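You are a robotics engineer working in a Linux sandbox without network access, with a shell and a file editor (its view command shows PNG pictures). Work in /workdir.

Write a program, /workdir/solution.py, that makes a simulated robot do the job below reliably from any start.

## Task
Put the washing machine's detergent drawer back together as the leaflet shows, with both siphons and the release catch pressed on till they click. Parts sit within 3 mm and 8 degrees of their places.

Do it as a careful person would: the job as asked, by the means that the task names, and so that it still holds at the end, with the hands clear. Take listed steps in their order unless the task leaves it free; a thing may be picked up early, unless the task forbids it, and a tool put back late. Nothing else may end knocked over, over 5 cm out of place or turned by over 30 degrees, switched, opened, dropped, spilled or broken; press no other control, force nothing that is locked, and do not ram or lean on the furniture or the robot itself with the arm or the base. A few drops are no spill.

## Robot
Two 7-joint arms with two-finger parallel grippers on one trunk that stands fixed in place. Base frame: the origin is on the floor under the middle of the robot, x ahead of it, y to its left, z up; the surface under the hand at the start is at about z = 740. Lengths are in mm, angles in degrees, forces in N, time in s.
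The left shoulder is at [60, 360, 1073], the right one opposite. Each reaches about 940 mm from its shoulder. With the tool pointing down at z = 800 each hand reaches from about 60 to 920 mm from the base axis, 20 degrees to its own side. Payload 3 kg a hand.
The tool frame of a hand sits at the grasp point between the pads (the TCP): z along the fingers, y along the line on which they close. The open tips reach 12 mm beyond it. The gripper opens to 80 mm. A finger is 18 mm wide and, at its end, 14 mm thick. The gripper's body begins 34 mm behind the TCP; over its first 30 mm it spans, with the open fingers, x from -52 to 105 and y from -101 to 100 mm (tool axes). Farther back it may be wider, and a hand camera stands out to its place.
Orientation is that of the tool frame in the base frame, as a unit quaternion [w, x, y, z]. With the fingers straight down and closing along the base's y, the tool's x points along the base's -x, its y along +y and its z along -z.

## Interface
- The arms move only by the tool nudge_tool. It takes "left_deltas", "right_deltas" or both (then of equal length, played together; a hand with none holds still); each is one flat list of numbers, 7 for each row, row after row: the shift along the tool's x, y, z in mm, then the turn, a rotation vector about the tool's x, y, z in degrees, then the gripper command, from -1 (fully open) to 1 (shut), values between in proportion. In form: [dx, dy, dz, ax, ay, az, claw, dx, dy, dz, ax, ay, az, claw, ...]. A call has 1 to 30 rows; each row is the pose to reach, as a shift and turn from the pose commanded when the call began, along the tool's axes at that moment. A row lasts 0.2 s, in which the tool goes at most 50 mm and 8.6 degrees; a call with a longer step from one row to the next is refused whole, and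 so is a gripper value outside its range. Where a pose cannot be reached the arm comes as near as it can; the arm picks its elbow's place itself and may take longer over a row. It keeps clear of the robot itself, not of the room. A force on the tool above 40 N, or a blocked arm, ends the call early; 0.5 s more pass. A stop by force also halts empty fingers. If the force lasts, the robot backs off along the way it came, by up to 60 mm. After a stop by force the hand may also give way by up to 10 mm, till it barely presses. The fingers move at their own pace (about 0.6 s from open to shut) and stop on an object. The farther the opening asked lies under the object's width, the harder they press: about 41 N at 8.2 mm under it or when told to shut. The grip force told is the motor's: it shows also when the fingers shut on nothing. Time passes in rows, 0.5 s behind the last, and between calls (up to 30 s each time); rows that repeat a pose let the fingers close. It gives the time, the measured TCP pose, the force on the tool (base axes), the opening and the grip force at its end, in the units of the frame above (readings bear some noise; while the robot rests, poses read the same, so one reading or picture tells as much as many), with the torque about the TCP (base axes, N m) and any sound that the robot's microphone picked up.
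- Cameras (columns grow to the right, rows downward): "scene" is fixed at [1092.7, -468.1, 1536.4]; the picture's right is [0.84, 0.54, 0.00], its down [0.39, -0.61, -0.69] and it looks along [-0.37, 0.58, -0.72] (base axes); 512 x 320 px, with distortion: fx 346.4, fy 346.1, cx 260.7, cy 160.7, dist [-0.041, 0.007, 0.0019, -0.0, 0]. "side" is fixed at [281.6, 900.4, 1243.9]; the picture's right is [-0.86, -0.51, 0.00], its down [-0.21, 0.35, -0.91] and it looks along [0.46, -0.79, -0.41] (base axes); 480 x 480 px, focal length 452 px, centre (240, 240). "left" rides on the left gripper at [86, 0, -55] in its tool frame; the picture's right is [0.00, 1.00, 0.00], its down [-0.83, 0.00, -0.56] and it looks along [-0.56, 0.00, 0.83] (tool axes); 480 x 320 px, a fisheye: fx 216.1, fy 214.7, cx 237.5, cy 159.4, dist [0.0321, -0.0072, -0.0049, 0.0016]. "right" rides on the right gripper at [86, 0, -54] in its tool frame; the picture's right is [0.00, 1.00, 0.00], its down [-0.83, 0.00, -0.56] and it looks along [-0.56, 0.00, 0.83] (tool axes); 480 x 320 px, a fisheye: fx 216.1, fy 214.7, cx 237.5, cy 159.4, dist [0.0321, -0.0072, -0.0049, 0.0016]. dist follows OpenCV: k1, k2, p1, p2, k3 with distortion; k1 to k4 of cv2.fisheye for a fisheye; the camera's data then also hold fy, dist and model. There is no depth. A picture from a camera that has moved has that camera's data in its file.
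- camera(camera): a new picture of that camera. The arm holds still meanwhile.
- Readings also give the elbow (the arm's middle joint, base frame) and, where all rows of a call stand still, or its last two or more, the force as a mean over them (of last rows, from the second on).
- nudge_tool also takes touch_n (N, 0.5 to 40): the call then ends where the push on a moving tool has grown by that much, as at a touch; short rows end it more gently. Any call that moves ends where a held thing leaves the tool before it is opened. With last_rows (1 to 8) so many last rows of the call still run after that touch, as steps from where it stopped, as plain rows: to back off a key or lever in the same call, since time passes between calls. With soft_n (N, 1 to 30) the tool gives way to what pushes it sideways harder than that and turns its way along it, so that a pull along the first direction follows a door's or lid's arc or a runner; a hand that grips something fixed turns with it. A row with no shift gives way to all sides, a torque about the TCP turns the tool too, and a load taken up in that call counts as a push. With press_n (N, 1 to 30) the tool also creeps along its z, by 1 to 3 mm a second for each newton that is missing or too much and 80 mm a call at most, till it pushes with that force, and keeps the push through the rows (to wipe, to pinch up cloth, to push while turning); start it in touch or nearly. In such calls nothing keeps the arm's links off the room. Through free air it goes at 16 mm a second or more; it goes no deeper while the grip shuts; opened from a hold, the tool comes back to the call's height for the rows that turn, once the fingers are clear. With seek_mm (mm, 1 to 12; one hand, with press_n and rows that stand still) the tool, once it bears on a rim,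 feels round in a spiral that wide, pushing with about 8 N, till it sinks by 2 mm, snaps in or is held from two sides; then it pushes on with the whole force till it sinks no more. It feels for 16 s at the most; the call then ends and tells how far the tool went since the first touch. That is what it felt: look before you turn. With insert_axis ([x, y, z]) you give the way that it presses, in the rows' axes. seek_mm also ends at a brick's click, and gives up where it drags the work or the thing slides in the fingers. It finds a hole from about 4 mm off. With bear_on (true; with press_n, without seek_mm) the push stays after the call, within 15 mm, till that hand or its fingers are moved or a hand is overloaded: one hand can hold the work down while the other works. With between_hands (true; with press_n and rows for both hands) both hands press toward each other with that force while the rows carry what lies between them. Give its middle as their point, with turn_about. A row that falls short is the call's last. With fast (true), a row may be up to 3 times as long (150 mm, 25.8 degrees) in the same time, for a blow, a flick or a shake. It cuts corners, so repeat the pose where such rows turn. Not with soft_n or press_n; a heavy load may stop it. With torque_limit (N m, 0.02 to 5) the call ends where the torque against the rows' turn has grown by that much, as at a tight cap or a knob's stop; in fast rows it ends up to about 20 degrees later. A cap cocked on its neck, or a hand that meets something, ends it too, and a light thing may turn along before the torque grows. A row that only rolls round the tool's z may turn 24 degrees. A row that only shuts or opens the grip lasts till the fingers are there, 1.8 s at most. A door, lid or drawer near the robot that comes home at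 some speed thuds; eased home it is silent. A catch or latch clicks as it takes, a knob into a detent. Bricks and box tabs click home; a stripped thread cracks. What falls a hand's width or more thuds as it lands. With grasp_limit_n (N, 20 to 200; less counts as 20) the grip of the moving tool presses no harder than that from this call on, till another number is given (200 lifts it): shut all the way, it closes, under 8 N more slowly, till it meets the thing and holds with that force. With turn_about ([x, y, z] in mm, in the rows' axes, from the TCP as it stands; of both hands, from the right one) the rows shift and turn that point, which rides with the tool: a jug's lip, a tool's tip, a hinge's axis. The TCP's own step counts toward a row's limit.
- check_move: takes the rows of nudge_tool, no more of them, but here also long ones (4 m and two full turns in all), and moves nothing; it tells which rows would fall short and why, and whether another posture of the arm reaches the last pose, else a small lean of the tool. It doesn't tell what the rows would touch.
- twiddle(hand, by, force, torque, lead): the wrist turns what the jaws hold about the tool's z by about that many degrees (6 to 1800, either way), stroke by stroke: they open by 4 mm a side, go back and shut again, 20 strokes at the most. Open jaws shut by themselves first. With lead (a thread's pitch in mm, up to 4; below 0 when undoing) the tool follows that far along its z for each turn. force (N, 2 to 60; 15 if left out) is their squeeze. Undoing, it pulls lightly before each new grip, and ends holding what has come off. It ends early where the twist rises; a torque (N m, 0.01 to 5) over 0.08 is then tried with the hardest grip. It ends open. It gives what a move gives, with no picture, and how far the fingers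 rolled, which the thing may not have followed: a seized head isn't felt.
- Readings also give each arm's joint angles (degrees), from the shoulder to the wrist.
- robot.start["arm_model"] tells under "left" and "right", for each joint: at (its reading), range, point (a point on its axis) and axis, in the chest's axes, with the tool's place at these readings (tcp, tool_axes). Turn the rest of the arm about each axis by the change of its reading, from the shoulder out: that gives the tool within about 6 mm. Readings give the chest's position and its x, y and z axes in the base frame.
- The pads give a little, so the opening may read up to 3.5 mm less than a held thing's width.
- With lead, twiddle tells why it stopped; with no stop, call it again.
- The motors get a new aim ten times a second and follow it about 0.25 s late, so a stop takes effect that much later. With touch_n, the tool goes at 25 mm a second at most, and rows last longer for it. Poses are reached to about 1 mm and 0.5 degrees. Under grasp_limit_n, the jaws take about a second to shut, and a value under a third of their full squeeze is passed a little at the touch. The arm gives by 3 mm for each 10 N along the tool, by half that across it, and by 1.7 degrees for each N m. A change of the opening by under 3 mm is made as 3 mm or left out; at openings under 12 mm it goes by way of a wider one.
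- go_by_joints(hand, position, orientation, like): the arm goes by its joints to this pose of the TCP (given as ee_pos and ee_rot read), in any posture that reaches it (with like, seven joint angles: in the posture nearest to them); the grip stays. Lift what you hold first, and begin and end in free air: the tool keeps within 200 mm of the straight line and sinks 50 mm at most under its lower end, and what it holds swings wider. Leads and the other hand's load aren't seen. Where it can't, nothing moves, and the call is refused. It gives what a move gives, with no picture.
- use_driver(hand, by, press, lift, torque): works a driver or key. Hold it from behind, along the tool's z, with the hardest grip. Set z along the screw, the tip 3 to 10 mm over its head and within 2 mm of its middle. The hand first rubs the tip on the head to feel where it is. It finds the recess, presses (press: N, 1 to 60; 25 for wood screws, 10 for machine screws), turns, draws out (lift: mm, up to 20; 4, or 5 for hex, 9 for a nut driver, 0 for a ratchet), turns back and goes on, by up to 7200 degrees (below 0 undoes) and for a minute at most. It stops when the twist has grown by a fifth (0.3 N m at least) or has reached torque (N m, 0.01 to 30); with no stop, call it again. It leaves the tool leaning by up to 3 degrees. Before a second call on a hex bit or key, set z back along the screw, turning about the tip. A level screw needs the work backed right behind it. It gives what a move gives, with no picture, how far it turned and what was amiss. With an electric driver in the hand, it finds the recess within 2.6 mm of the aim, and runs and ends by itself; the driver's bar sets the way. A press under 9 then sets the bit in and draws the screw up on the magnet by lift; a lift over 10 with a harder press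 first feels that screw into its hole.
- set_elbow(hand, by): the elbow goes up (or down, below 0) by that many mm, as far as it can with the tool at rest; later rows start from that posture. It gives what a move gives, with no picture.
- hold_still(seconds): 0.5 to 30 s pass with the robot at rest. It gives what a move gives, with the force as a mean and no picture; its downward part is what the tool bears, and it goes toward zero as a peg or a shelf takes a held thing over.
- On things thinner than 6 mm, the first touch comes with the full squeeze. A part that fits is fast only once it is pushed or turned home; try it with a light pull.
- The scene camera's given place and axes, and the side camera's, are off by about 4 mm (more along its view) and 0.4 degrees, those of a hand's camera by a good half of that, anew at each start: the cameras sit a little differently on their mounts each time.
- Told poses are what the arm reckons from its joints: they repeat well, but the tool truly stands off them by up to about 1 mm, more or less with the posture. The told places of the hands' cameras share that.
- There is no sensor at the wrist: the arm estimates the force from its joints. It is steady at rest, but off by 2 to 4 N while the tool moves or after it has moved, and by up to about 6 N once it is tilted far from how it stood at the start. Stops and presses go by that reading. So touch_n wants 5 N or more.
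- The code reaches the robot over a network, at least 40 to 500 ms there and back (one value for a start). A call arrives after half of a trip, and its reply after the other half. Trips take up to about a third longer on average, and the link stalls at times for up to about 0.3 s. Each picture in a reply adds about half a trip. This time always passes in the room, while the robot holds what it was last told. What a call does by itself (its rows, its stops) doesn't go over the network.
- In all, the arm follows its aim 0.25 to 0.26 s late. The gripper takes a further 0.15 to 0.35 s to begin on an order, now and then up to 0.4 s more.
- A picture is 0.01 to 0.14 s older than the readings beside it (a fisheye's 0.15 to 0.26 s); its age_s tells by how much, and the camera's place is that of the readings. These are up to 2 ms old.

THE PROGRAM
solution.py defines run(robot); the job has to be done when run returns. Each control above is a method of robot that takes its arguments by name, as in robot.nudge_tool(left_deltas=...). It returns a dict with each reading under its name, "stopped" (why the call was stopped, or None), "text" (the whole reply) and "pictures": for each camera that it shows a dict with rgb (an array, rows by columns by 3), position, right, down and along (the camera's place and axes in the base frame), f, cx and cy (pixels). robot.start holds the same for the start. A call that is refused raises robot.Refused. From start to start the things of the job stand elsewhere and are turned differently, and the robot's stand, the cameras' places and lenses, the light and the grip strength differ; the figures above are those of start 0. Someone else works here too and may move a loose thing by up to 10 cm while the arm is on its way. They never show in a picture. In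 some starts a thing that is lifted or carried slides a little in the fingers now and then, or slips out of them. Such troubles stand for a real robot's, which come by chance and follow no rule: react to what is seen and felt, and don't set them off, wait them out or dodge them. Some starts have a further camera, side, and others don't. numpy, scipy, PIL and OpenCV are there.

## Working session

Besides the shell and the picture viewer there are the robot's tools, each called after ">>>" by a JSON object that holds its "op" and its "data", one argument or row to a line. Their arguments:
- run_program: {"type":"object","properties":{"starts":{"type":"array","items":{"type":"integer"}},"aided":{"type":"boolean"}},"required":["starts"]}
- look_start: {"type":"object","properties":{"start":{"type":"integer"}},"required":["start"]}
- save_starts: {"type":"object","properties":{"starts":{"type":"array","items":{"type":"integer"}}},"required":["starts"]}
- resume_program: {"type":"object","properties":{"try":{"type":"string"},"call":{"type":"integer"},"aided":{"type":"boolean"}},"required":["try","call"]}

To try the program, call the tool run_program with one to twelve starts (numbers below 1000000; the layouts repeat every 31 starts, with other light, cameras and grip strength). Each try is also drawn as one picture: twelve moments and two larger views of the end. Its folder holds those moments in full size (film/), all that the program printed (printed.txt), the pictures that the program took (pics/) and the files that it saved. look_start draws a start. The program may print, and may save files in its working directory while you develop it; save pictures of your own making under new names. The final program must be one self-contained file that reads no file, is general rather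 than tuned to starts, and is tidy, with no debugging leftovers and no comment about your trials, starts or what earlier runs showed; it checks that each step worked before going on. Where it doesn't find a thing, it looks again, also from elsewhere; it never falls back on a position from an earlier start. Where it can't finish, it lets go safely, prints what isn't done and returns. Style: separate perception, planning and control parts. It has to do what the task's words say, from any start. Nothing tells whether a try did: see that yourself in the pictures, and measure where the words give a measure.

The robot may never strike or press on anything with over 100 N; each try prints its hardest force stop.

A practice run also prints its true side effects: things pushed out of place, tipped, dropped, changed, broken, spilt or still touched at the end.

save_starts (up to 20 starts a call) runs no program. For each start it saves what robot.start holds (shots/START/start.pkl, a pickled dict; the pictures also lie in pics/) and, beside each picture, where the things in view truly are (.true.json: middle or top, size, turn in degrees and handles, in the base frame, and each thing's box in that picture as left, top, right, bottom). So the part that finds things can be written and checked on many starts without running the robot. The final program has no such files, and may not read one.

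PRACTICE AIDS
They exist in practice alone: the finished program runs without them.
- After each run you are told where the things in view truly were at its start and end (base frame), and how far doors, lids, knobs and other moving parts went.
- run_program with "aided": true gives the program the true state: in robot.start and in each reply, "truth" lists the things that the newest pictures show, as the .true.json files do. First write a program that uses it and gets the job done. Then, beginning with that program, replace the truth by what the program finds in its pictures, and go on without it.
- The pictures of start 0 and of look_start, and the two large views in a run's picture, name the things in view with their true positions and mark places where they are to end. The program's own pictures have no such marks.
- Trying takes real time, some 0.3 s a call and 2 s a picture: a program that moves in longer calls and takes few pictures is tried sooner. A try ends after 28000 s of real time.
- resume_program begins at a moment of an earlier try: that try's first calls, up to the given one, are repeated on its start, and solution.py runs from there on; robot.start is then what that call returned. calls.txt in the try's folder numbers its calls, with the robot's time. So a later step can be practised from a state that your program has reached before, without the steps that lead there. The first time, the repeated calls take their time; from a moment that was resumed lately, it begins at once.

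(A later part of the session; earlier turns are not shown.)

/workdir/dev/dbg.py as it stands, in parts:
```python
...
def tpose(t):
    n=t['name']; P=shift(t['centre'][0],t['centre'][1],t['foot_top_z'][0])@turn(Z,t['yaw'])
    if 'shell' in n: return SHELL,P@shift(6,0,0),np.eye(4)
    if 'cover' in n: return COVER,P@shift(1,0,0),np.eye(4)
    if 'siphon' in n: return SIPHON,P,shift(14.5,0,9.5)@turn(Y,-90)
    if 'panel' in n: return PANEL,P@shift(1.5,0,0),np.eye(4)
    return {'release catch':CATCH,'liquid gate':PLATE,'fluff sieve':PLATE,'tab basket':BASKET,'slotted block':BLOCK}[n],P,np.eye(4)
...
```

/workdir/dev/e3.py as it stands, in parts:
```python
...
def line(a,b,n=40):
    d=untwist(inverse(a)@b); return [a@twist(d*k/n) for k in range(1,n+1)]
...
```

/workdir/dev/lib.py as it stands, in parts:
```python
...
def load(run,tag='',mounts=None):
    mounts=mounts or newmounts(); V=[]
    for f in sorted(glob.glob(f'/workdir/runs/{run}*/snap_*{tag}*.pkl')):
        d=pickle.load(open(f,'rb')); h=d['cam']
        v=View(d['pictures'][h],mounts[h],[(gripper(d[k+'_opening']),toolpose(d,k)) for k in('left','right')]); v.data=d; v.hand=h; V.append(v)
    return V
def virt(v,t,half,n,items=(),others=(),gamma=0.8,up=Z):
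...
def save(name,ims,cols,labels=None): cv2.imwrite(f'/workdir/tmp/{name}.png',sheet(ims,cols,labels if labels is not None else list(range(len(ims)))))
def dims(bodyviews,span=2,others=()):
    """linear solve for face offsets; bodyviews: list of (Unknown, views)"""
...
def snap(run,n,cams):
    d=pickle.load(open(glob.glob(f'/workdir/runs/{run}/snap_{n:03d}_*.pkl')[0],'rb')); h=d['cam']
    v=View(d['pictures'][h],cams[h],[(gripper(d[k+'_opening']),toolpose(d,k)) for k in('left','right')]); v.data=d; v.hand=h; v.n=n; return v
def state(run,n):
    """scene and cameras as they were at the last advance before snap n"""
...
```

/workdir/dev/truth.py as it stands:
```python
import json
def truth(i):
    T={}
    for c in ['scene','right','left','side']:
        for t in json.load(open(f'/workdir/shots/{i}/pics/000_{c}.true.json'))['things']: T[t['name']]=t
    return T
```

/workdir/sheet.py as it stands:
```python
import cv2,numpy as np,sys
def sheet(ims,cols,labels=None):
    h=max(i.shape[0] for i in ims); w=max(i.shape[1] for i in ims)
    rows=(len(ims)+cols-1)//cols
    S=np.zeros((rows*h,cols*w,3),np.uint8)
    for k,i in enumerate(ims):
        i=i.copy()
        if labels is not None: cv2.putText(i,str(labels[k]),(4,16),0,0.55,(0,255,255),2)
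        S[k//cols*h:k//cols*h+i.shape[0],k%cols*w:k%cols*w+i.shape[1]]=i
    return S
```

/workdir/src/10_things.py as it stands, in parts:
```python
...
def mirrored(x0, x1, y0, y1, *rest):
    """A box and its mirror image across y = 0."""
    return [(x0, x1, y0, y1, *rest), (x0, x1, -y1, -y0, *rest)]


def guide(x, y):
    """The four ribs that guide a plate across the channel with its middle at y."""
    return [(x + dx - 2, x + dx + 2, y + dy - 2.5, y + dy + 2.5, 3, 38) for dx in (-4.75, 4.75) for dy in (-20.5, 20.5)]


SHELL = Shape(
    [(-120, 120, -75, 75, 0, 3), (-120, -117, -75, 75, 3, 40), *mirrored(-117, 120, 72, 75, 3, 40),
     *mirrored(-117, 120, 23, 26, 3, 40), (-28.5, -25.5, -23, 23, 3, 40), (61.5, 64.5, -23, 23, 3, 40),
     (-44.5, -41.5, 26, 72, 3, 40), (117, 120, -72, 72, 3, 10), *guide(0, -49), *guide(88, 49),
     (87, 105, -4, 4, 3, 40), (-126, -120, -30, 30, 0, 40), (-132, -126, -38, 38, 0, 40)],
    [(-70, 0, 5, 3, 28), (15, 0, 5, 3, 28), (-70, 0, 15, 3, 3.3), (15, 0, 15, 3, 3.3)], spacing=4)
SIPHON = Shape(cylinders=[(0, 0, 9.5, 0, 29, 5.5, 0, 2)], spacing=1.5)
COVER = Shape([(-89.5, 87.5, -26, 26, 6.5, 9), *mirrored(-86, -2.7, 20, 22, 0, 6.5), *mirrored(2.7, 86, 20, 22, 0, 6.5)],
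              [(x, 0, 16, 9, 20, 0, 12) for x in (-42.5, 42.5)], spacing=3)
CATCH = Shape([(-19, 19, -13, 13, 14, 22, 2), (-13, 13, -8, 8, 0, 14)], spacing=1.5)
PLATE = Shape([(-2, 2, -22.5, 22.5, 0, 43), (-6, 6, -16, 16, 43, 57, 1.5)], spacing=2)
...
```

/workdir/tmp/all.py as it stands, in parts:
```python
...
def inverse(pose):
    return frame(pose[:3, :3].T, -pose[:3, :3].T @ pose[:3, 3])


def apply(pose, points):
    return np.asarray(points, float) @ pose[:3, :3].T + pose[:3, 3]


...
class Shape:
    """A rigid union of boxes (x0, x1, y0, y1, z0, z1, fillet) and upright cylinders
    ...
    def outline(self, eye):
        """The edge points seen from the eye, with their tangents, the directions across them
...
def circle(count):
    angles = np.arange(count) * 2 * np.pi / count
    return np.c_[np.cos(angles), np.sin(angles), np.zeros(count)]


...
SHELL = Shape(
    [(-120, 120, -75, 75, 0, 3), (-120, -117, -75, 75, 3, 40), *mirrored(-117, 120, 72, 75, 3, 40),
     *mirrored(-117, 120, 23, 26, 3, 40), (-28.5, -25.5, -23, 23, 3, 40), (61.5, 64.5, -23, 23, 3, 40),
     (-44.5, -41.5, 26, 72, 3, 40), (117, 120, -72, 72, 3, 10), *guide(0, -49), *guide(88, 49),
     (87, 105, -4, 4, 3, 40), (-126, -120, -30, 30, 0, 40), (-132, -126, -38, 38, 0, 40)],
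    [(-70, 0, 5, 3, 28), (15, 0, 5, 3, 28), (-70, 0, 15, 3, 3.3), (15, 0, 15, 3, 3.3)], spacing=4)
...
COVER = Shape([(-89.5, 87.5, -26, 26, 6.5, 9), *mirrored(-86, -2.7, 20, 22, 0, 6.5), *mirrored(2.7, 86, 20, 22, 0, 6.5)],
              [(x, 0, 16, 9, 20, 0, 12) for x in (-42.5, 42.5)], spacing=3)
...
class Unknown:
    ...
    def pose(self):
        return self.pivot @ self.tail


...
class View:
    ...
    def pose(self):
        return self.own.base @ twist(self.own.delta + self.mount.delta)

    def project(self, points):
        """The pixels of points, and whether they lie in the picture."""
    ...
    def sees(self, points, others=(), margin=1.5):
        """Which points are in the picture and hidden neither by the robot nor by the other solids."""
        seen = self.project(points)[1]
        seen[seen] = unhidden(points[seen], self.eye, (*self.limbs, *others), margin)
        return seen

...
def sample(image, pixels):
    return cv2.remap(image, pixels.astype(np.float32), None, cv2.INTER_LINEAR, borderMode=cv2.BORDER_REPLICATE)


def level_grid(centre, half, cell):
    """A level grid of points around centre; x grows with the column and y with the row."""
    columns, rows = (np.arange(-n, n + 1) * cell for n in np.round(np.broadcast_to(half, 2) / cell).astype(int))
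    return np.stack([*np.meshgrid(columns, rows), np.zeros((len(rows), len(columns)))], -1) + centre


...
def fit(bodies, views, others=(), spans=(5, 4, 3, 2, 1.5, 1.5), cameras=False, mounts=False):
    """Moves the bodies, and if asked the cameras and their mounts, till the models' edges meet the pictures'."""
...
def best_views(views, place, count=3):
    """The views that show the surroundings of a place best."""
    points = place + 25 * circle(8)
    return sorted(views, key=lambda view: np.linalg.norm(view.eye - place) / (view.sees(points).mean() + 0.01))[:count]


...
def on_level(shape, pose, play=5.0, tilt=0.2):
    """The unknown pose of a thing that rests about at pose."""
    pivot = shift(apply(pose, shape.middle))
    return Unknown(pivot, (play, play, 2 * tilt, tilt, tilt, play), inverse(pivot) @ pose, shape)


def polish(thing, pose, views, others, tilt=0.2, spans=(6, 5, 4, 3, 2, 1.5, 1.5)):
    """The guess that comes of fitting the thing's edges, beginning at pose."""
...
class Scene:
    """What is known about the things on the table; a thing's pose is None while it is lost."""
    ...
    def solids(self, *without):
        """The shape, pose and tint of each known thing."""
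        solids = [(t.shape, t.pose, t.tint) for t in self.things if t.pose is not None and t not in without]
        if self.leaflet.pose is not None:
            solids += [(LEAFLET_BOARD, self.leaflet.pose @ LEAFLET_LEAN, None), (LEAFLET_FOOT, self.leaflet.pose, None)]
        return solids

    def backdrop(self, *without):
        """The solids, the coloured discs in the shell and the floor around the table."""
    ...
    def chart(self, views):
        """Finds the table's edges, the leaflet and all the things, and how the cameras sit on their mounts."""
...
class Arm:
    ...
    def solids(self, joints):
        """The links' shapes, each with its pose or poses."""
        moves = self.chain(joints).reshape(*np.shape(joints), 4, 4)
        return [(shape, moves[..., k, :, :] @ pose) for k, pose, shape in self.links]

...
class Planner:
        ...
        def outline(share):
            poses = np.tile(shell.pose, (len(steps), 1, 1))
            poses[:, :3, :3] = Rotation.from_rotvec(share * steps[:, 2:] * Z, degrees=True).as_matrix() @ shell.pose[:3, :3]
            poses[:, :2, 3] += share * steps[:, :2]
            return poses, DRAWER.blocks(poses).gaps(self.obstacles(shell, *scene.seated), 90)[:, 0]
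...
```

```bash
cd /workdir && cat > dev/t15.py <<'E'
exec(open('/workdir/dev/lib.py').read())
runs=[f'011_start{i}' for i in range(31,42)]+['009_start19','009_start27','012_start34','012_start36','012_start51']
out={}
for r in runs:
    V=load(r)[:10 if '012' in r else 8]; sc=Scene(); sc.chart(V)
    out[r]=dict(poses={t.name:t.pose for t in [*sc.things,sc.leaflet]},own=[v.own.delta for v in V],mount=[v.mount.delta for v in V],low=sc.low,high=sc.high)
    print(r,flush=True)
pickle.dump(out,open('/workdir/tmp/charts.pkl','wb'))
E
python dev/t15.py
cat >> dev/lib.py <<'E'
def charted(r):
    c=pickle.load(open('/workdir/tmp/charts.pkl','rb'))[r]; V=load(r)[:len(c['own'])]; sc=Scene()
    for v,o,m in zip(V,c['own'],c['mount']): v.own.delta=o; v.mount.delta=m
    for t in [*sc.things,sc.leaflet]: t.pose=c['poses'][t.name]
    sc.by={t.name:t for t in sc.things}; sc.low,sc.high=c['low'],c['high']
    return sc,V
RUNS=[f'011_start{i}' for i in range(31,42)]+['009_start19','009_start27','012_start34','012_start36','012_start51']
E
cat > dev/t16.py <<'E'
exec(open('/workdir/dev/lib.py').read())
ims=[]
for r in RUNS:
    sc,V=charted(r); g=level_grid((-6,0,40),(130,80),0.5)[::-1]; P=apply(sc.shell.pose,g)
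    vs=best_views(V,sc.shell.middle,4)
    im=np.min([sample(v.rgb[...,::-1].copy(),v.project(P)[0]) for v in vs[:3]],0).astype(np.uint8); im=(255*(im/im.max())**0.9).astype(np.uint8)
    for x in (-27,63,-43,0,88,96,-70,15): cv2.line(im,(int((x+136)*2),0),(int((x+136)*2),8),(0,0,255),1); cv2.line(im,(int((x+136)*2),155),(int((x+136)*2),165),(0,0,255),1);cv2.line(im,(int((x+136)*2),312),(int((x+136)*2),320),(0,0,255),1)
    ims.append(im)
save('a',ims,3,RUNS)
E
python dev/t16.py
```

```text
011_start31
011_start32
011_start33
011_start34
011_start35
011_start36
011_start37
011_start38
011_start39
011_start40
011_start41
009_start19
009_start27
012_start34
012_start36
012_start51
```

View /workdir/tmp/a.png

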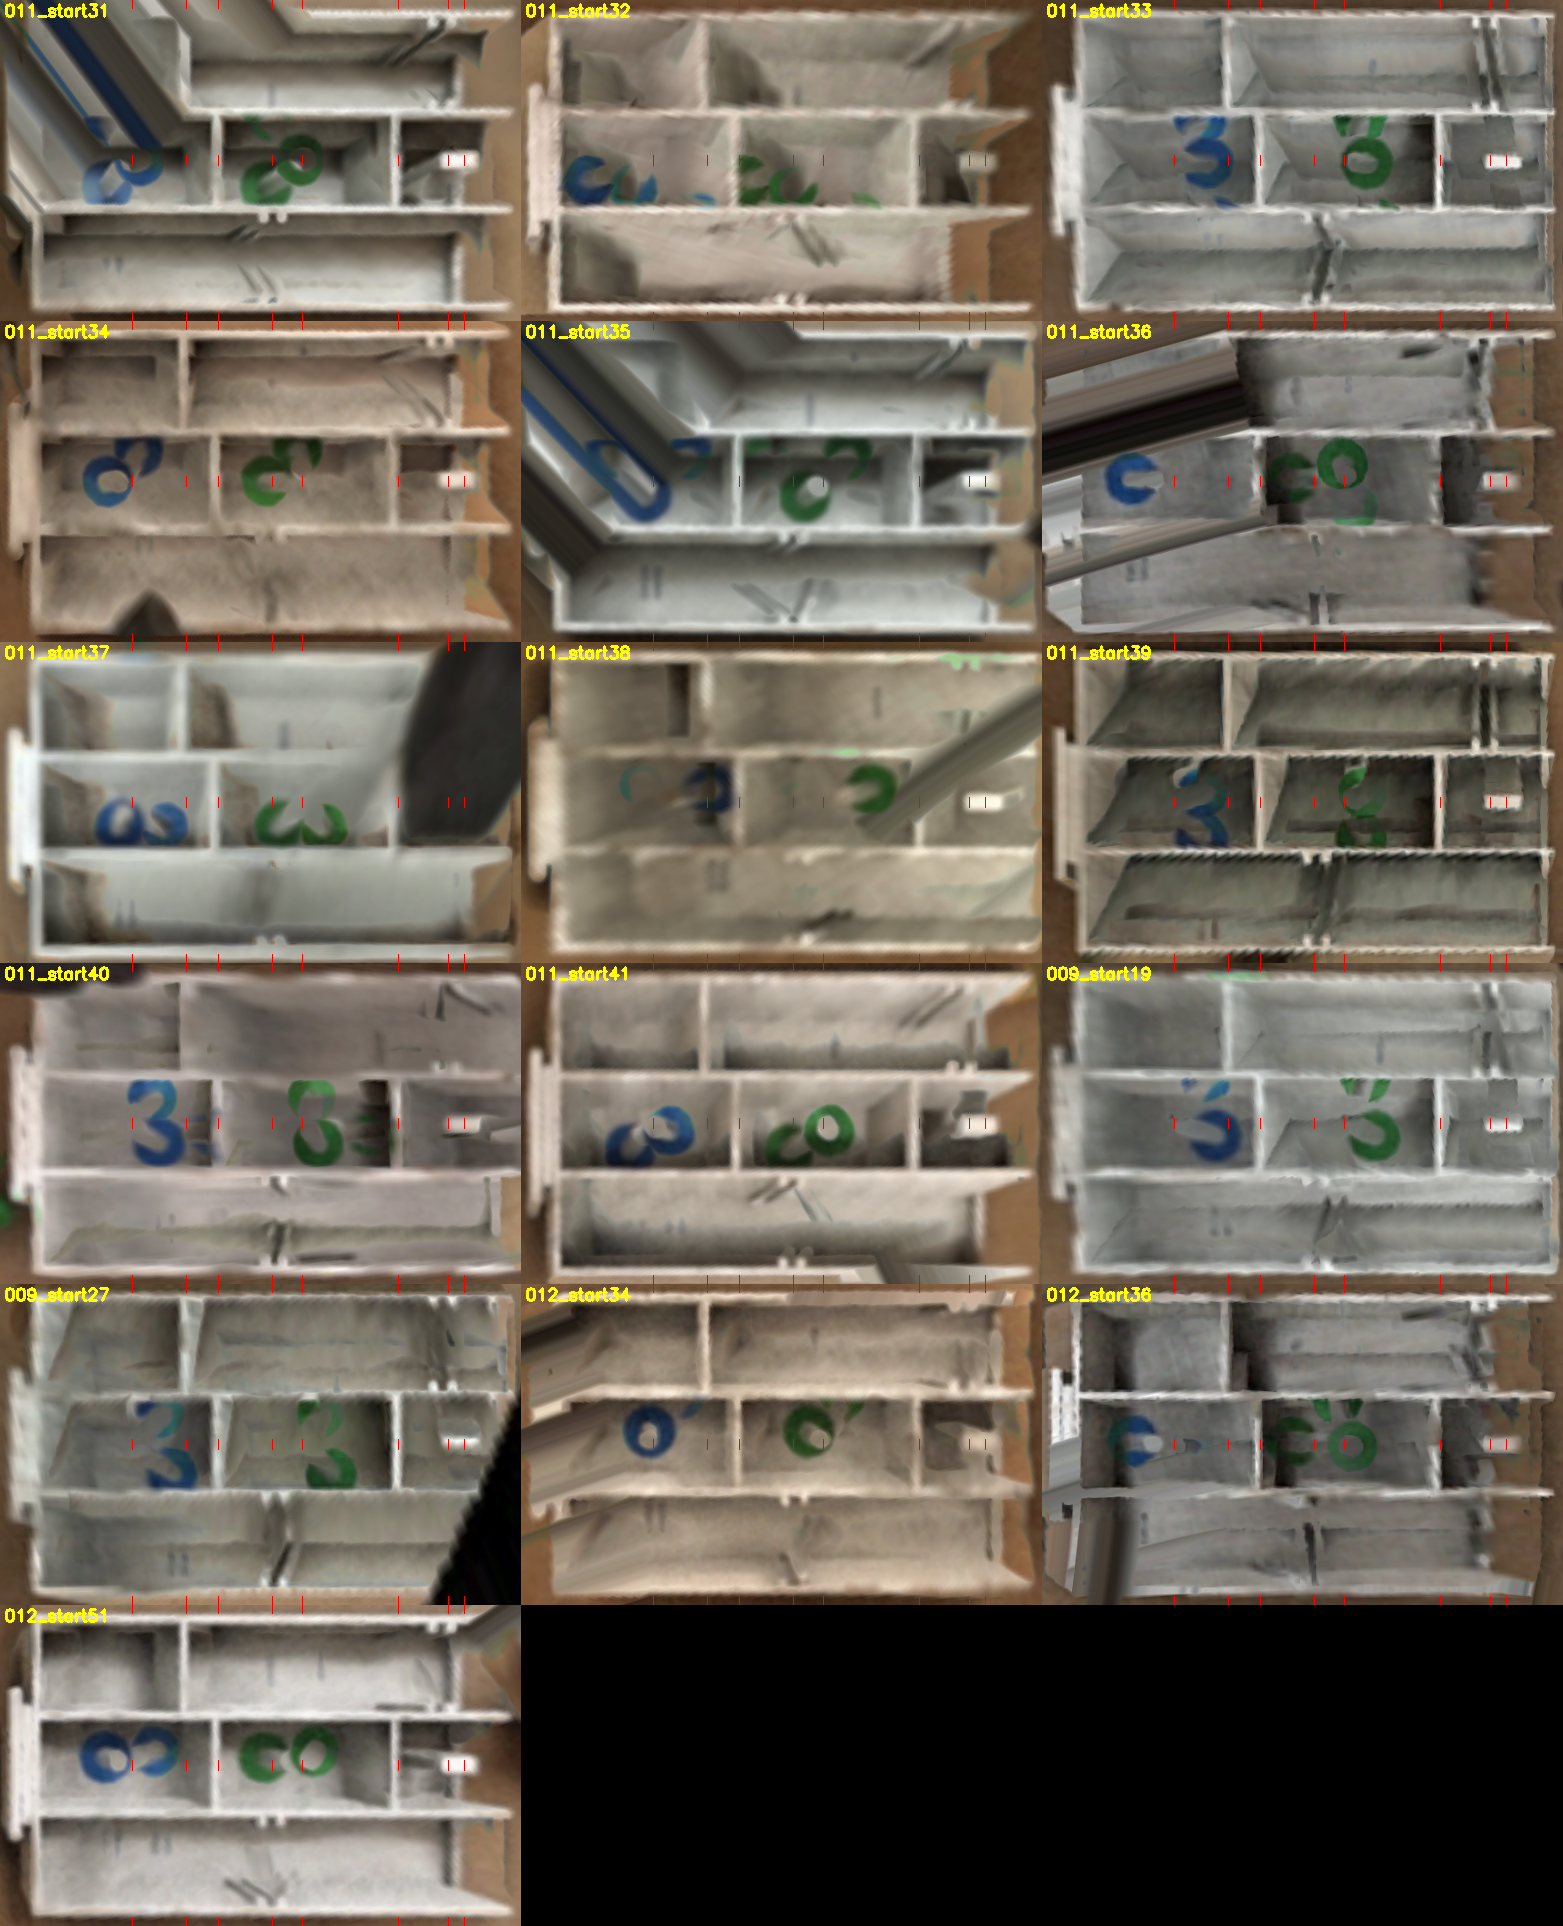

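```bash
cd /workdir && cat > dev/t17.py <<'E'
exec(open('/workdir/dev/lib.py').read())
B=[tuple(b) for b in SHELL.boxes]; C=[tuple(c) for c in SHELL.cylinders]
G={'front':([1],[]),'rail':([19,20],[]),'w-43':([8],[]),'div':([6],[]),'w63':([7],[]),'gate':([10,11,12,13],[]),'sieve':([14,15,16,17],[]),'post':([18],[]),'rear':([9],[]),'blue':([],[0,2]),'green':([],[1,3])}
def scan(pose,views,others=()):
    out={}
    for name,(bs,cs) in G.items():
        own=[*bs,*(len(B)+c for c in cs)]; ds=np.arange(-7,7.1,0.25); tot=np.zeros(len(ds))
        for v in views:
            p,t,a,_,idx=SHELL.outline(apply(inverse(pose),v.eye)); k=np.isin(SHELL.edges[idx,13],own)&(np.abs(t[:,0])<0.8)
            p,t,a=apply(pose,p[k]),t[k]@pose[:3,:3].T,a[k]@pose[:3,:3].T; s=v.sees(p,others)
            if not s.any(): continue
            p,t,a=p[s],t[s],a[s]; sc=np.linalg.norm(p-v.eye,axis=1,keepdims=True)/v.focal[0]
            P=p[None]+ds[:,None,None]*pose[:3,0]
            g=np.linalg.norm(sample(v.lab,v.project(P+.5*a*sc)[0])-sample(v.lab,v.project(P-.5*a*sc)[0]),axis=-1)
            tot+=(np.sqrt(g)/sc[:,0]**2).sum(1)
        out[name]=ds[tot.argmax()]
    return out
if __name__=='__main__':
  print(' '*12,*[f'{k:>6}' for k in G])
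  for r in RUNS:
    sc,V=charted(r); o=scan(sc.shell.pose,V,sc.solids(sc.shell)); print(r,*[f'{x:6.2f}' for x in o.values()])
  run='012_start34'; sc,cams=state(run,10)
  for n in (10,11):
    v=snap(run,n,cams); g=polish(sc.shell,sc.shell.pose,[v],sc.backdrop(sc.shell)); print('close      ',*[f'{x:6.2f}' for x in scan(g.pose,[v]).values()])
E
python dev/t17.py
```

```text
              front   rail   w-43    div    w63   gate  sieve   post   rear   blue  green
011_start31   0.75   0.75  -0.75  -0.75  -1.25   0.75  -2.75  -2.25   0.25  -3.25   1.50
011_start32  -0.25   0.25   0.25   0.25   0.75  -0.25  -3.00  -2.50   2.00  -4.00   0.75
011_start33  -1.00   1.25  -2.75  -0.50  -1.25   0.50  -2.50  -1.50   0.25  -3.25   2.00
011_start34   0.00   0.50  -1.75  -1.75  -0.25  -0.75  -3.25  -2.75   2.00  -3.75   1.00
011_start35   0.25   0.75  -5.00  -0.25  -1.25   0.25  -2.75  -2.25  -0.25  -3.25   1.25
011_start36  -0.25   0.75  -1.75  -1.75  -1.75   0.00  -3.50  -2.25   0.00  -3.75   1.00
011_start37   0.50   0.25   0.75   0.75   0.25  -0.50  -4.50  -3.75   1.25  -4.00   0.75
011_start38  -1.25   1.00  -3.00  -3.25  -3.00   0.50  -2.50  -1.50   4.00  -3.00   2.25
011_start39  -1.00   1.75  -0.50  -0.50  -1.00   0.50  -2.75  -1.75   0.00  -2.50   2.25
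011_start40  -0.50   1.25  -2.75  -2.75  -1.25   0.75  -2.75  -1.50   7.00  -2.75   2.25
011_start41   0.25   0.50  -1.50  -1.75  -2.00  -0.50  -3.25  -2.25  -0.25  -3.25   1.50
009_start19   0.50   0.75  -1.25  -1.00  -0.75   0.00  -2.50  -1.50   0.25  -3.25   2.25
009_start27   0.25   0.75  -2.25  -3.00  -1.00   0.50  -2.50  -2.25   0.25  -3.50   1.75
012_start34   0.00   0.50  -1.50  -1.50  -1.75   1.00  -2.75  -2.50   0.50  -3.50   1.00
012_start36  -0.25   0.75   0.25  -1.50  -1.75   0.00  -3.00  -2.25   0.00  -3.75   1.00
012_start51   0.50   0.75  -1.25  -1.50  -1.50   0.25  -2.50  -2.00   0.00  -3.50   1.75
close        -0.50   0.25  -2.25  -2.50  -2.50  -0.75  -3.75  -3.00   1.50  -4.25   0.50
close        -1.00   0.00  -3.00  -3.00  -3.00  -1.00  -4.50  -3.25   2.25  -7.00  -1.00
```

```bash
cd /workdir && python - <<'E'
import re
s=open('src/10_things.py').read()
a=s.index('SHELL = Shape('); b=s.index('SIPHON = Shape')
s=s[:a]+'''SHELL = Shape(
    [(-120, 120, -75, 75, 0, 3), (-120, -117, -75, 75, 3, 40), *mirrored(-117, 120, 72, 75, 3, 40),
     *mirrored(-117, 120, 23, 26, 3, 40), (-30, -27, -23, 23, 3, 40), (60, 63, -23, 23, 3, 40),
     (-46, -43, 26, 72, 3, 40), (117, 120, -72, 72, 3, 10), *guide(0, -49), *guide(85, 49),
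     (85, 103, -4, 4, 3, 40), (-126, -120, -30, 30, 0, 40), (-132, -126, -38, 38, 0, 40)],
    [(-73.5, 0, 5, 3, 28), (16.5, 0, 5, 3, 28), (-73.5, 0, 15, 3, 3.3), (16.5, 0, 15, 3, 3.3)], spacing=4)
'''+s[b:]
open('src/10_things.py','w').write(s)
E
python dev/t15.py >/dev/null; python dev/t17.py
cat > dev/t18.py <<'E'
exec(open('/workdir/dev/lib.py').read())
D=[charted(r) for r in RUNS]
for name in sys.argv[1:]:
    print(name); BV=[]
    for sc,V in D:
        th=sc.by[name]
        if th.pose is None: continue
        BV.append((on_level(th.shape,th.pose),[v for v in V if np.linalg.norm(v.eye-th.middle)<380]))
    dims(BV,span=2)
E
python dev/t18.py shell cover
```

```text
              front   rail   w-43    div    w63   gate  sieve   post   rear   blue  green
011_start31   0.25   0.50   0.50   0.50  -0.25   0.25   0.00  -0.50   0.00   0.00  -0.25
011_start32  -0.50   0.25   1.75   1.50   2.00  -0.25  -0.25  -1.00   2.00  -0.75  -0.75
011_start33  -1.50   1.00  -2.00   0.50  -0.25   0.00   0.00   0.00   0.00   0.00   0.00
011_start34   0.25   0.50  -0.25   0.00  -0.75  -0.50  -0.25  -0.75   2.00  -0.25  -0.50
011_start35   0.25   0.50  -3.75   0.75   0.00   0.00   0.00  -0.50  -0.50  -0.25  -0.50
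011_start36  -0.25   0.75  -0.25  -0.25  -0.25   0.00  -0.50  -0.25   0.00  -0.50  -0.25
011_start37   0.50   0.25   2.50   2.50   2.00  -0.50  -1.25  -1.25   1.50  -0.50  -0.75
011_start38  -1.75   0.75  -2.25  -2.50  -2.00   0.00   0.00   0.00   3.75   0.25   0.50
011_start39  -1.50   1.25   0.50   0.50   0.00  -0.25   0.00   0.00  -0.25   0.25   0.25
011_start40  -1.25   0.75  -1.75  -2.00  -0.25   0.25  -0.25  -0.25   7.00   0.25   0.00
011_start41   0.25   0.50   0.00  -0.25  -0.50  -0.50  -0.25  -0.50  -0.25   0.25   0.00
009_start19   0.25   0.50   0.00   0.00   0.25  -0.25   0.00   0.00   0.00   0.00   0.25
009_start27   0.00   0.50  -0.25   0.50   0.00  -0.25   0.25  -0.50   0.00  -0.25   0.00
012_start34   0.00   0.50  -0.25  -0.25  -0.25   0.50  -0.25  -0.50   0.50  -0.25  -0.50
012_start36  -0.25   0.75   1.75   0.00  -0.25   0.00   0.00  -0.25   0.00  -1.00  -0.50
012_start51   0.25   0.50   0.00  -0.25  -0.25   0.00   0.00   0.00  -0.25  -0.50   0.00
close         0.00   0.75   0.00   0.00   0.00   0.25   0.25   0.00   2.25   0.00   0.00
close        -0.25   1.00   0.00   0.00   0.00   0.50  -0.25   0.00   3.25  -2.00  -1.00
shell
box 0  -120.0    119.8    -74.9     74.9      0.2~     3.0?   d [-0.  -0.2  0.1 -0.1  0.2  0. ]
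box 1  -120.3   -116.5    -74.9     74.9      3.0?    40.0    d [-0.3  0.5  0.1 -0.1  0.  -0. ]
box 2  -117.0?   119.4     71.6     75.2      3.0?    39.8    d [ 0.  -0.6 -0.4  0.2  0.  -0.2]
box 3  -117.0?   119.7    -75.2    -71.7      3.0?    39.7    d [ 0.  -0.3 -0.2  0.3  0.  -0.3]
box 4  -117.0?   119.6     22.7     26.2      3.0?    39.6    d [ 0.  -0.4 -0.3  0.2  0.  -0.4]
box 5  -117.0?   119.7    -26.2    -22.7      3.0?    39.6    d [ 0.  -0.3 -0.2  0.3  0.  -0.4]
box 6   -30.4    -26.6    -23.0?    23.0?     3.0?    39.4    d [-0.4  0.4  0.   0.   0.  -0.6]
box 7    59.5     63.3    -23.0?    23.0?     3.0?    39.3    d [-0.5  0.3  0.   0.   0.  -0.7]
box 8   -46.5    -42.7     26.0?    72.0?     3.0?    39.5    d [-0.5  0.3  0.   0.   0.  -0.5]
box 9   116.6    120.2    -72.0?    72.0?     3.0?    10.3    d [-0.4  0.2  0.   0.   0.   0.3]
box 10    -6.6     -2.7    -72.0?   -67.2      3.0?    38.4~   d [ 0.2  0.   0.  -0.2  0.   0.4]
box 11    -6.5     -2.8    -30.8    -26.0?     3.0?    38.6~   d [ 0.2 -0.   0.2  0.   0.   0.6]
box 12     2.8      6.6    -72.0?   -67.1      3.0?    38.3~   d [ 0.1 -0.1  0.  -0.1  0.   0.3]
box 13     2.7      6.4    -30.9    -26.0?     3.0?    38.4~   d [-0.  -0.3  0.1  0.   0.   0.4]
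box 14    78.3     82.1     26.0?    30.8      3.0?    38.3~   d [ 0.1 -0.1  0.  -0.2  0.   0.3]
box 15    78.4     82.2     67.1     72.0?     3.0?    38.2~   d [ 0.1 -0.   0.1  0.   0.   0.2]
box 16    87.7     91.4     26.0?    30.7      3.0?    38.3~   d [-0.1 -0.3  0.  -0.3  0.   0.3]
box 17    87.6     91.5     67.1     72.0?     3.0?    38.2~   d [-0.2 -0.3  0.1  0.   0.   0.2]
box 18    85.0    102.5     -4.0      3.9      3.0?    39.1    d [ 0.  -0.5  0.  -0.1  0.  -0.9]
box 19  -126.0?  -120.0?   -29.9     29.8      0.4?    39.3~   d [ 0.   0.   0.1 -0.2  0.4 -0.7]
box 20  -131.7   -126.0    -37.9     37.9      1.2?    39.2    d [ 0.3  0.   0.1 -0.1  1.2 -0.8]
cyl 0   -73.5     -0.0      4.6      3.0?    27.6~     0.0?     0.0?
cyl 1    16.5      0.1      4.6      3.0?    27.5~     0.0?     0.0?
cyl 2   -73.6      0.1     14.6      3.0?     4.0~     0.0?     0.0?
cyl 3    16.3      0.0     14.6      3.0?     3.7~     0.0?     0.0?
cover
box 0   -90.0     87.4    -26.3     26.4      7.9      8.5    d [-0.5 -0.1 -0.3  0.4  1.4 -0.5]
box 1   -86.0?    -2.7?    20.0?    22.0?     0.0?     6.5?   d [0. 0. 0. 0. 0. 0.]
box 2   -86.0?    -2.7?   -22.0?   -20.0?     0.0?     6.5?   d [0. 0. 0. 0. 0. 0.]
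box 3     2.7?    85.6~    20.7?    22.5?     0.4?     6.5?   d [ 0.  -0.4  0.7  0.5  0.4  0. ]
box 4     2.7?    85.5~   -22.0?   -20.7?     0.7?     6.5?   d [ 0.  -0.5 -0.  -0.7  0.7  0. ]
cyl 0   -42.4      0.0     15.6      9.0?    19.8~     0.0?    12.2 
cyl 1    43.4      0.1     15.8      9.0?    20.3      0.0?    11.1 
```

```bash
cd /workdir && cat > dev/t19.py <<'E'
exec(open('/workdir/dev/lib.py').read())
ims=[];L=[]
for r in RUNS:
    sc,V=charted(r); c=sc.by['cover']
    v=min([v for v in V if v.sees(apply(c.pose,COVER.corners)).all()],key=lambda v:np.linalg.norm(v.eye-c.middle))
    g=level_grid((0,0,20),(100,36),0.4)[::-1]; P=apply(c.pose,g)
    im=cv2.remap(v.rgb[...,::-1].copy(),v.project(P)[0].astype(np.float32),None,cv2.INTER_CUBIC)
    for x in (-45,45):
        for rr in (16,12): 
            for p in circle(16): cv2.circle(im,(int((x+100+rr*p[0])*2.5),int((36+rr*p[1])*2.5)),1,(0,0,255),-1)
    ims.append(im); L.append(f'{r} {apply(inverse(c.pose),v.eye).round()}')
save('a',ims,3,L)
E
python dev/t19.py
```

```text
(no output)
```

View /workdir/tmp/a.png

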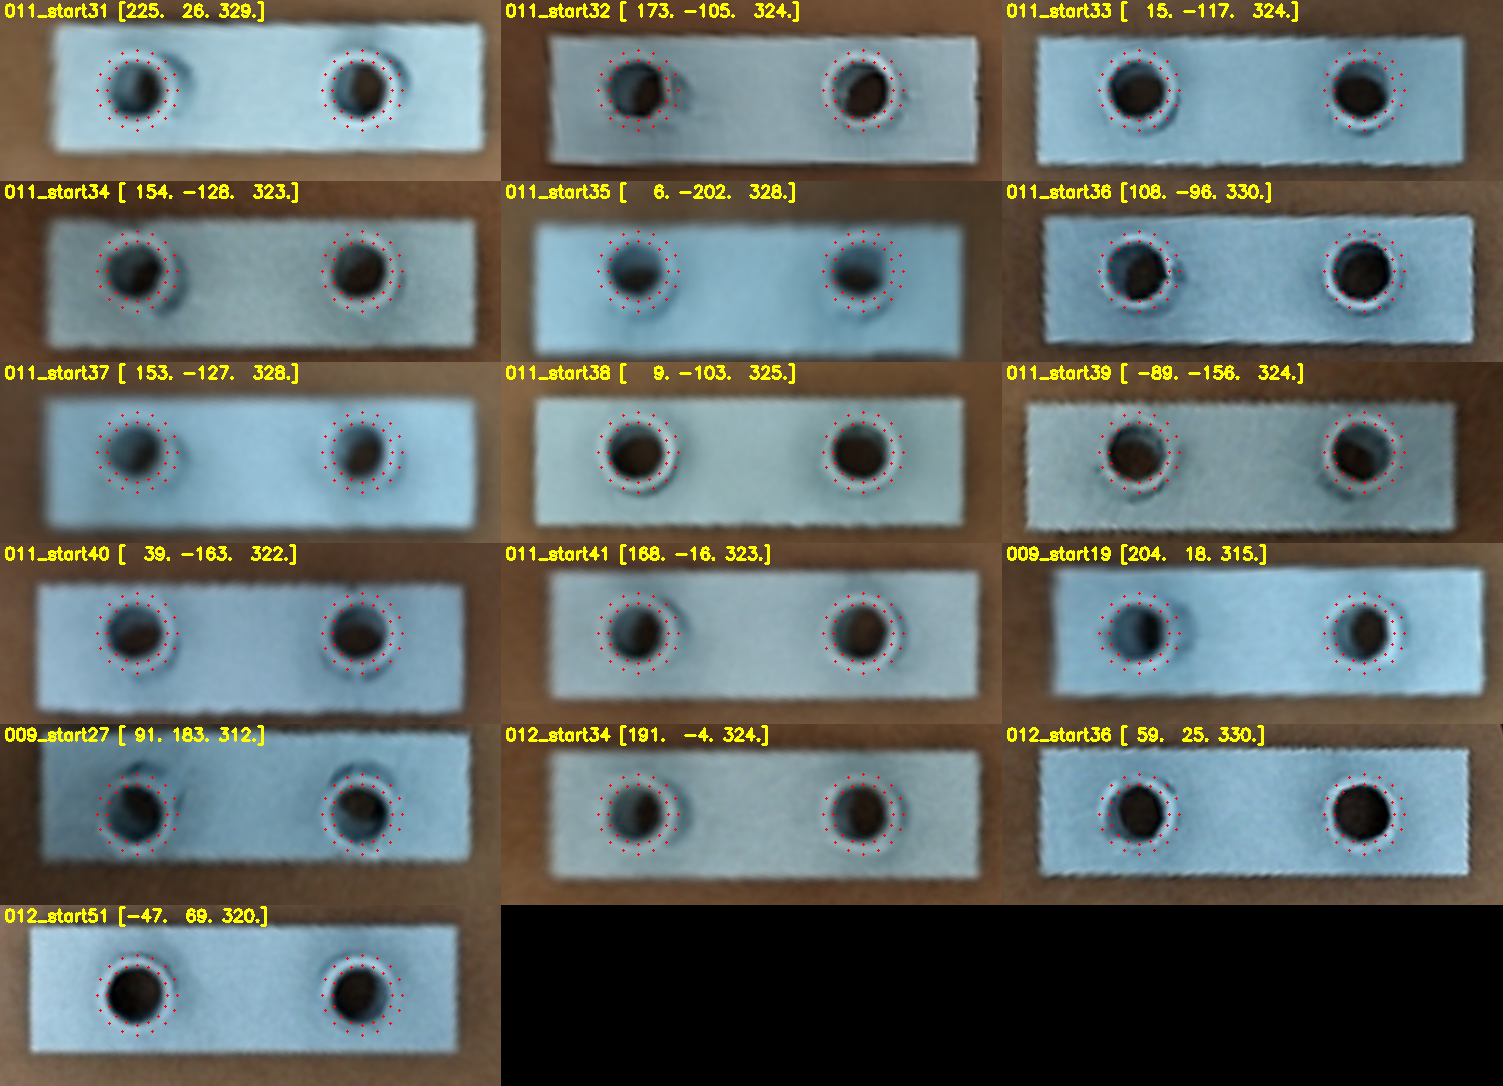

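```bash
cd /workdir && python - <<'E'
s=open('src/10_things.py').read()
a=s.index('COVER = Shape('); b=s.index('CATCH = Shape')
s=s[:a]+'''COVER = Shape([(-88.5, 88.5, -26, 26, 6.5, 9), *mirrored(-86, -2.7, 20, 22, 0, 6.5), *mirrored(2.7, 86, 20, 22, 0, 6.5)],
              [(x, 0, 15.3, 9, 20, 0, 11) for x in (-45, 45)], spacing=3)
'''+s[b:]
open('src/10_things.py','w').write(s)
E
python dev/t15.py >/dev/null; python dev/t18.py cover "blue siphon" "release catch" gate sieve basket "front panel" block; for r in runs/00[3-9]* runs/010*; do echo $r $(ls $r | grep -c snap) $(ls $r | grep snap | sed 's/snap_[0-9]*_//;s/.pkl//' | uniq -c | tr -s ' \n' ' ' | cut -c1-300); done
```

```text
cover
box 0   -88.6     88.7    -26.3     26.3      8.0      8.5    d [-0.1  0.2 -0.3  0.3  1.5 -0.5]
box 1   -86.2?    -2.7?    20.0?    22.0?    -0.1?     6.5?   d [-0.2  0.   0.   0.  -0.1  0. ]
box 2   -85.8?    -2.7?   -22.0?   -20.0?     0.1?     6.5?   d [0.2 0.  0.  0.  0.1 0. ]
box 3     2.7?    86.0?    20.0?    22.0?     0.0?     6.5?   d [0. 0. 0. 0. 0. 0.]
box 4     2.7?    86.0?   -22.0?   -20.0?     0.0?     6.5?   d [0. 0. 0. 0. 0. 0.]
cyl 0   -44.9      0.0     15.6      9.0?    20.3      0.0?    11.0 
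cyl 1    44.9     -0.0     15.6      9.0?    20.2      0.0?    11.0 
blue siphon
cyl 0    -0.0      0.0      9.5     -0.0     29.1      6.6~     0.0?
release catch
box 0   -18.8     18.8    -12.8     12.8     13.8~    22.0    d [ 0.2 -0.2  0.2 -0.2 -0.2  0. ]
box 1   -12.8~    13.2~    -8.1~     8.4~     1.6~    14.0?   d [ 0.2  0.2 -0.1  0.4  1.6  0. ]
gate
box 0    -2.0      1.8    -22.0     22.4     -1.3~    43.2~   d [ 0.  -0.2  0.5 -0.1 -1.3  0.2]
box 1    -6.0      6.0    -15.5     14.7     43.3~    56.8    d [ 0.   0.   0.5 -1.3  0.3 -0.2]
sieve
box 0    -1.9      1.7    -22.3     22.4     -1.8~    43.1~   d [ 0.1 -0.3  0.2 -0.1 -1.8  0.1]
box 1    -6.0      5.9    -15.7     14.9     43.4~    56.7    d [ 0.  -0.1  0.3 -1.1  0.4 -0.3]
basket
box 0   -34.3     34.3    -21.7     21.9     -0.6~     2.0?   d [ 0.2 -0.2  0.3 -0.1 -0.6  0. ]
box 1   -34.8     34.3     19.1     22.2      2.0?    33.7    d [-0.3 -0.2 -0.4  0.2  0.  -0.3]
box 2   -34.2     33.9    -22.0    -19.3      2.0?    33.9    d [ 0.3 -0.6 -0.   0.2  0.  -0.1]
box 3   -34.8    -31.6    -19.5?    19.5?     2.0?    33.7    d [-0.3  0.4  0.   0.   0.  -0.3]
box 4    31.4     34.8    -19.5?    19.5?     2.0?    33.6    d [-0.6  0.3  0.   0.   0.  -0.4]
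box 5    -1.9      1.7~   -19.7~    19.5      2.0?    38.5~   d [-0.4  0.2 -0.2  0.   0.  -0.5]
box 6    -6.0      6.2    -15.4     15.6     39.1~    54.1~   d [ 0.   0.2  0.6 -0.4  0.1 -0.9]
front panel
box 0   -16.4      0.6    -84.8     84.8      0.3~    66.1    d [-0.4  0.6  0.2 -0.2  0.3  0.1]
box 1     0.0?    13.1    -44.8~    44.8     40.4~    42.9    d [ 0.   0.1  0.2 -0.2  0.4 -1.1]
box 2     0.0?    12.3     38.9?    44.9      0.3?    40.0?   d [ 0.  -0.7 -0.1 -0.1  0.3  0. ]
box 3     0.0?    12.5    -44.6~   -39.0?     0.4?    40.0?   d [ 0.  -0.5  0.4  0.   0.4  0. ]
box 4     9.3~    12.8~    30.9~    39.0?     1.0?    40.0?   d [ 1.3 -0.2 -1.1  0.   1.   0. ]
box 5     9.5~    12.8~   -39.0?   -31.2~     1.1?    40.0?   d [ 1.5 -0.2  0.   0.8  1.1  0. ]
block
box 0   -59.9     60.2    -29.9     30.0      2.5~     5.4    d [ 0.1  0.2  0.1  0.   2.5 -0.6]
box 1   -45.8    -37.9    -29.6~    29.9      6.0?    20.2~   d [ 0.2  0.1  0.4 -0.1  0.   0.2]
box 2   -32.1    -24.3    -29.6     29.9      6.0?    20.1    d [-0.1 -0.3  0.4 -0.1  0.   0.1]
box 3    24.1     32.2    -29.6~    29.8      6.0?    19.9~   d [ 0.1  0.2  0.4 -0.2  0.  -0.1]
box 4    37.8     45.9    -29.4~    30.0      6.0?    20.0~   d [-0.2 -0.1  0.6  0.   0.   0. ]
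runs/003_start1 0
runs/004_start0 1 1
runs/005_start7 12 12 leaf
runs/006_start5 17 17 shell
runs/007_start10 47 9 front_panel 10 tab_basket 10 liquid_gate 9 fluff_sieve 9 hand
runs/007_start30 35 8 siphon_cover 8 blue_siphon 10 green_siphon 9 release_catch
runs/008_start30 43 43
runs/009_start19 32 32
runs/009_start27 32 32
runs/010_start19 2 2
```

```bash
cd /workdir && cat > dev/t20.py <<'E'
exec(open('/workdir/dev/t17.py').read().split("if __name__")[0])
def bundle(run,tag,name,lay):
    V=load(run,tag); s,B,tail=tpose(truth(lay)[name]); b=on_level(s,B@tail)
    fit([b],V,spans=(8,6,5,4,3)); fit([b],V,spans=(6,5,4,3,2,1.5,1.5),cameras=True,mounts=True)
    print(name,'q',round(b.quality,2),b.delta,[m for m in {id(v.mount):v.mount.delta for v in V}.values()])
    return b,V
if __name__=='__main__':
    b,V=bundle('006_start5','shell','detergent drawer shell',5); print(scan(b.pose,V)); dims([(b,V)],2)
    b,V=bundle('007_start30','siphon_cover','siphon cover',30); dims([(b,V)],2.5)
    save('a',[virt(v,apply(b.pose,COVER.middle),(100,55),760,[(COVER,b.pose)]) for v in V],2)
E
python dev/t20.py
```

```text
detergent drawer shell q 0.65 [ 0.34  0.11  0.22  0.03 -0.22 -0.4 ] [array([ 0.88, -2.53,  1.63,  0.15,  0.26,  0.  ])]
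{'front': np.float64(0.0), 'rail': np.float64(0.5), 'w-43': np.float64(0.0), 'div': np.float64(0.0), 'w63': np.float64(-0.25), 'gate': np.float64(0.0), 'sieve': np.float64(0.0), 'post': np.float64(-0.25), 'rear': np.float64(0.5), 'blue': np.float64(0.0), 'green': np.float64(0.0)}
box 0  -120.1    119.6    -74.9     75.0      0.4~     3.0?   d [-0.1 -0.4  0.1 -0.   0.4  0. ]
box 1  -120.0   -117.1    -74.9     74.9      3.0?    40.1    d [-0.  -0.1  0.1 -0.1  0.   0.1]
box 2  -117.0?   119.7     72.1     75.0      3.0?    40.0    d [ 0.  -0.3  0.1 -0.   0.  -0. ]
box 3  -117.0?   119.4    -74.9    -72.0      3.0?    40.0    d [ 0.  -0.6  0.1 -0.   0.   0. ]
box 4  -117.0?   119.8     23.1     25.9      3.0?    39.9    d [ 0.  -0.2  0.1 -0.1  0.  -0.1]
box 5  -117.0?   119.8    -26.0    -23.0      3.0?    39.9    d [ 0.  -0.2  0.  -0.   0.  -0.1]
box 6   -30.0    -27.1    -23.0?    23.0?     3.0?    39.9    d [ 0.  -0.1  0.   0.   0.  -0.1]
box 7    59.9     62.9    -23.0?    23.0?     3.0?    40.0    d [-0.1 -0.1  0.   0.   0.  -0. ]
box 8   -46.1    -43.0     26.0?    72.0?     3.0?    39.8    d [-0.1  0.   0.   0.   0.  -0.2]
box 9   117.2    120.0    -72.0?    72.0?     3.0?    10.3    d [ 0.2 -0.   0.   0.   0.   0.3]
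box 10    -6.6     -2.8    -72.0?   -67.1      3.0?    38.4~   d [ 0.1 -0.   0.  -0.1  0.   0.4]
box 11    -6.7     -2.9    -30.9    -26.0?     3.0?    38.5~   d [ 0.1 -0.1  0.1  0.   0.   0.5]
box 12     2.5      6.5    -72.0?   -67.1      3.0?    38.6~   d [-0.3 -0.2  0.  -0.1  0.   0.6]
box 13     2.9      6.5    -30.9    -26.0?     3.0?    38.8~   d [ 0.1 -0.2  0.1  0.   0.   0.8]
box 14    78.3     81.9~    26.0?    30.9      3.0?    38.6~   d [ 0.1 -0.4  0.  -0.1  0.   0.6]
box 15    78.5     82.2     67.2     72.0?     3.0?    38.4~   d [ 0.2 -0.1  0.2  0.   0.   0.4]
box 16    87.5     91.4~    26.0?    30.9      3.0?    38.5~   d [-0.2 -0.3  0.  -0.1  0.   0.5]
box 17    87.8     91.6     67.2     72.0?     3.0?    38.3~   d [ 0.  -0.2  0.2  0.   0.   0.3]
box 18    85.0    102.9     -4.0      3.9      3.0?    39.6    d [-0.  -0.1  0.  -0.1  0.  -0.4]
box 19  -126.0?  -120.0?   -29.7     29.8      0.0?    39.8~   d [ 0.   0.   0.3 -0.2  0.  -0.2]
box 20  -131.8   -126.4    -37.7     37.8      0.0~    39.7    d [ 0.2 -0.4  0.3 -0.2  0.  -0.3]
cyl 0   -73.4      0.0      4.9      3.0?    27.8~     0.0?     0.0?
cyl 1    16.5     -0.0      5.0      3.0?    27.8      0.0?     0.0?
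cyl 2   -73.6     -0.0     14.9      3.0?     4.2      0.0?     0.0?
cyl 3    16.5     -0.1     14.9      3.0?     4.1~     0.0?     0.0?
siphon cover q 0.65 [ 0.43 -1.32  0.05  0.05 -0.05 -0.79] [array([ 2.39,  0.08, -2.47, -0.17,  0.31,  0.32])]
box 0   -88.5     88.5    -26.1     26.2      7.3      8.8    d [ 0.   0.  -0.1  0.2  0.8 -0.2]
box 1   -85.5~    -1.6?    20.0?    20.7?    -0.9?     6.5?   d [ 0.5  1.1  0.  -1.3 -0.9  0. ]
box 2   -85.4?    -2.7?   -22.0?   -20.0?     0.2?     6.5?   d [0.6 0.  0.  0.  0.2 0. ]
box 3     3.0~    86.4~    20.0?    21.5~    -0.2~     6.5?   d [ 0.3  0.4  0.  -0.5 -0.2  0. ]
box 4     2.7?    86.0?   -22.0?   -20.0?     0.0?     6.5?   d [0. 0. 0. 0. 0. 0.]
cyl 0   -45.1     -0.0     15.4      9.0?    20.0      0.0?    11.5 
cyl 1    44.9     -0.1     15.5      9.0?    20.0      0.0?    11.5 
```

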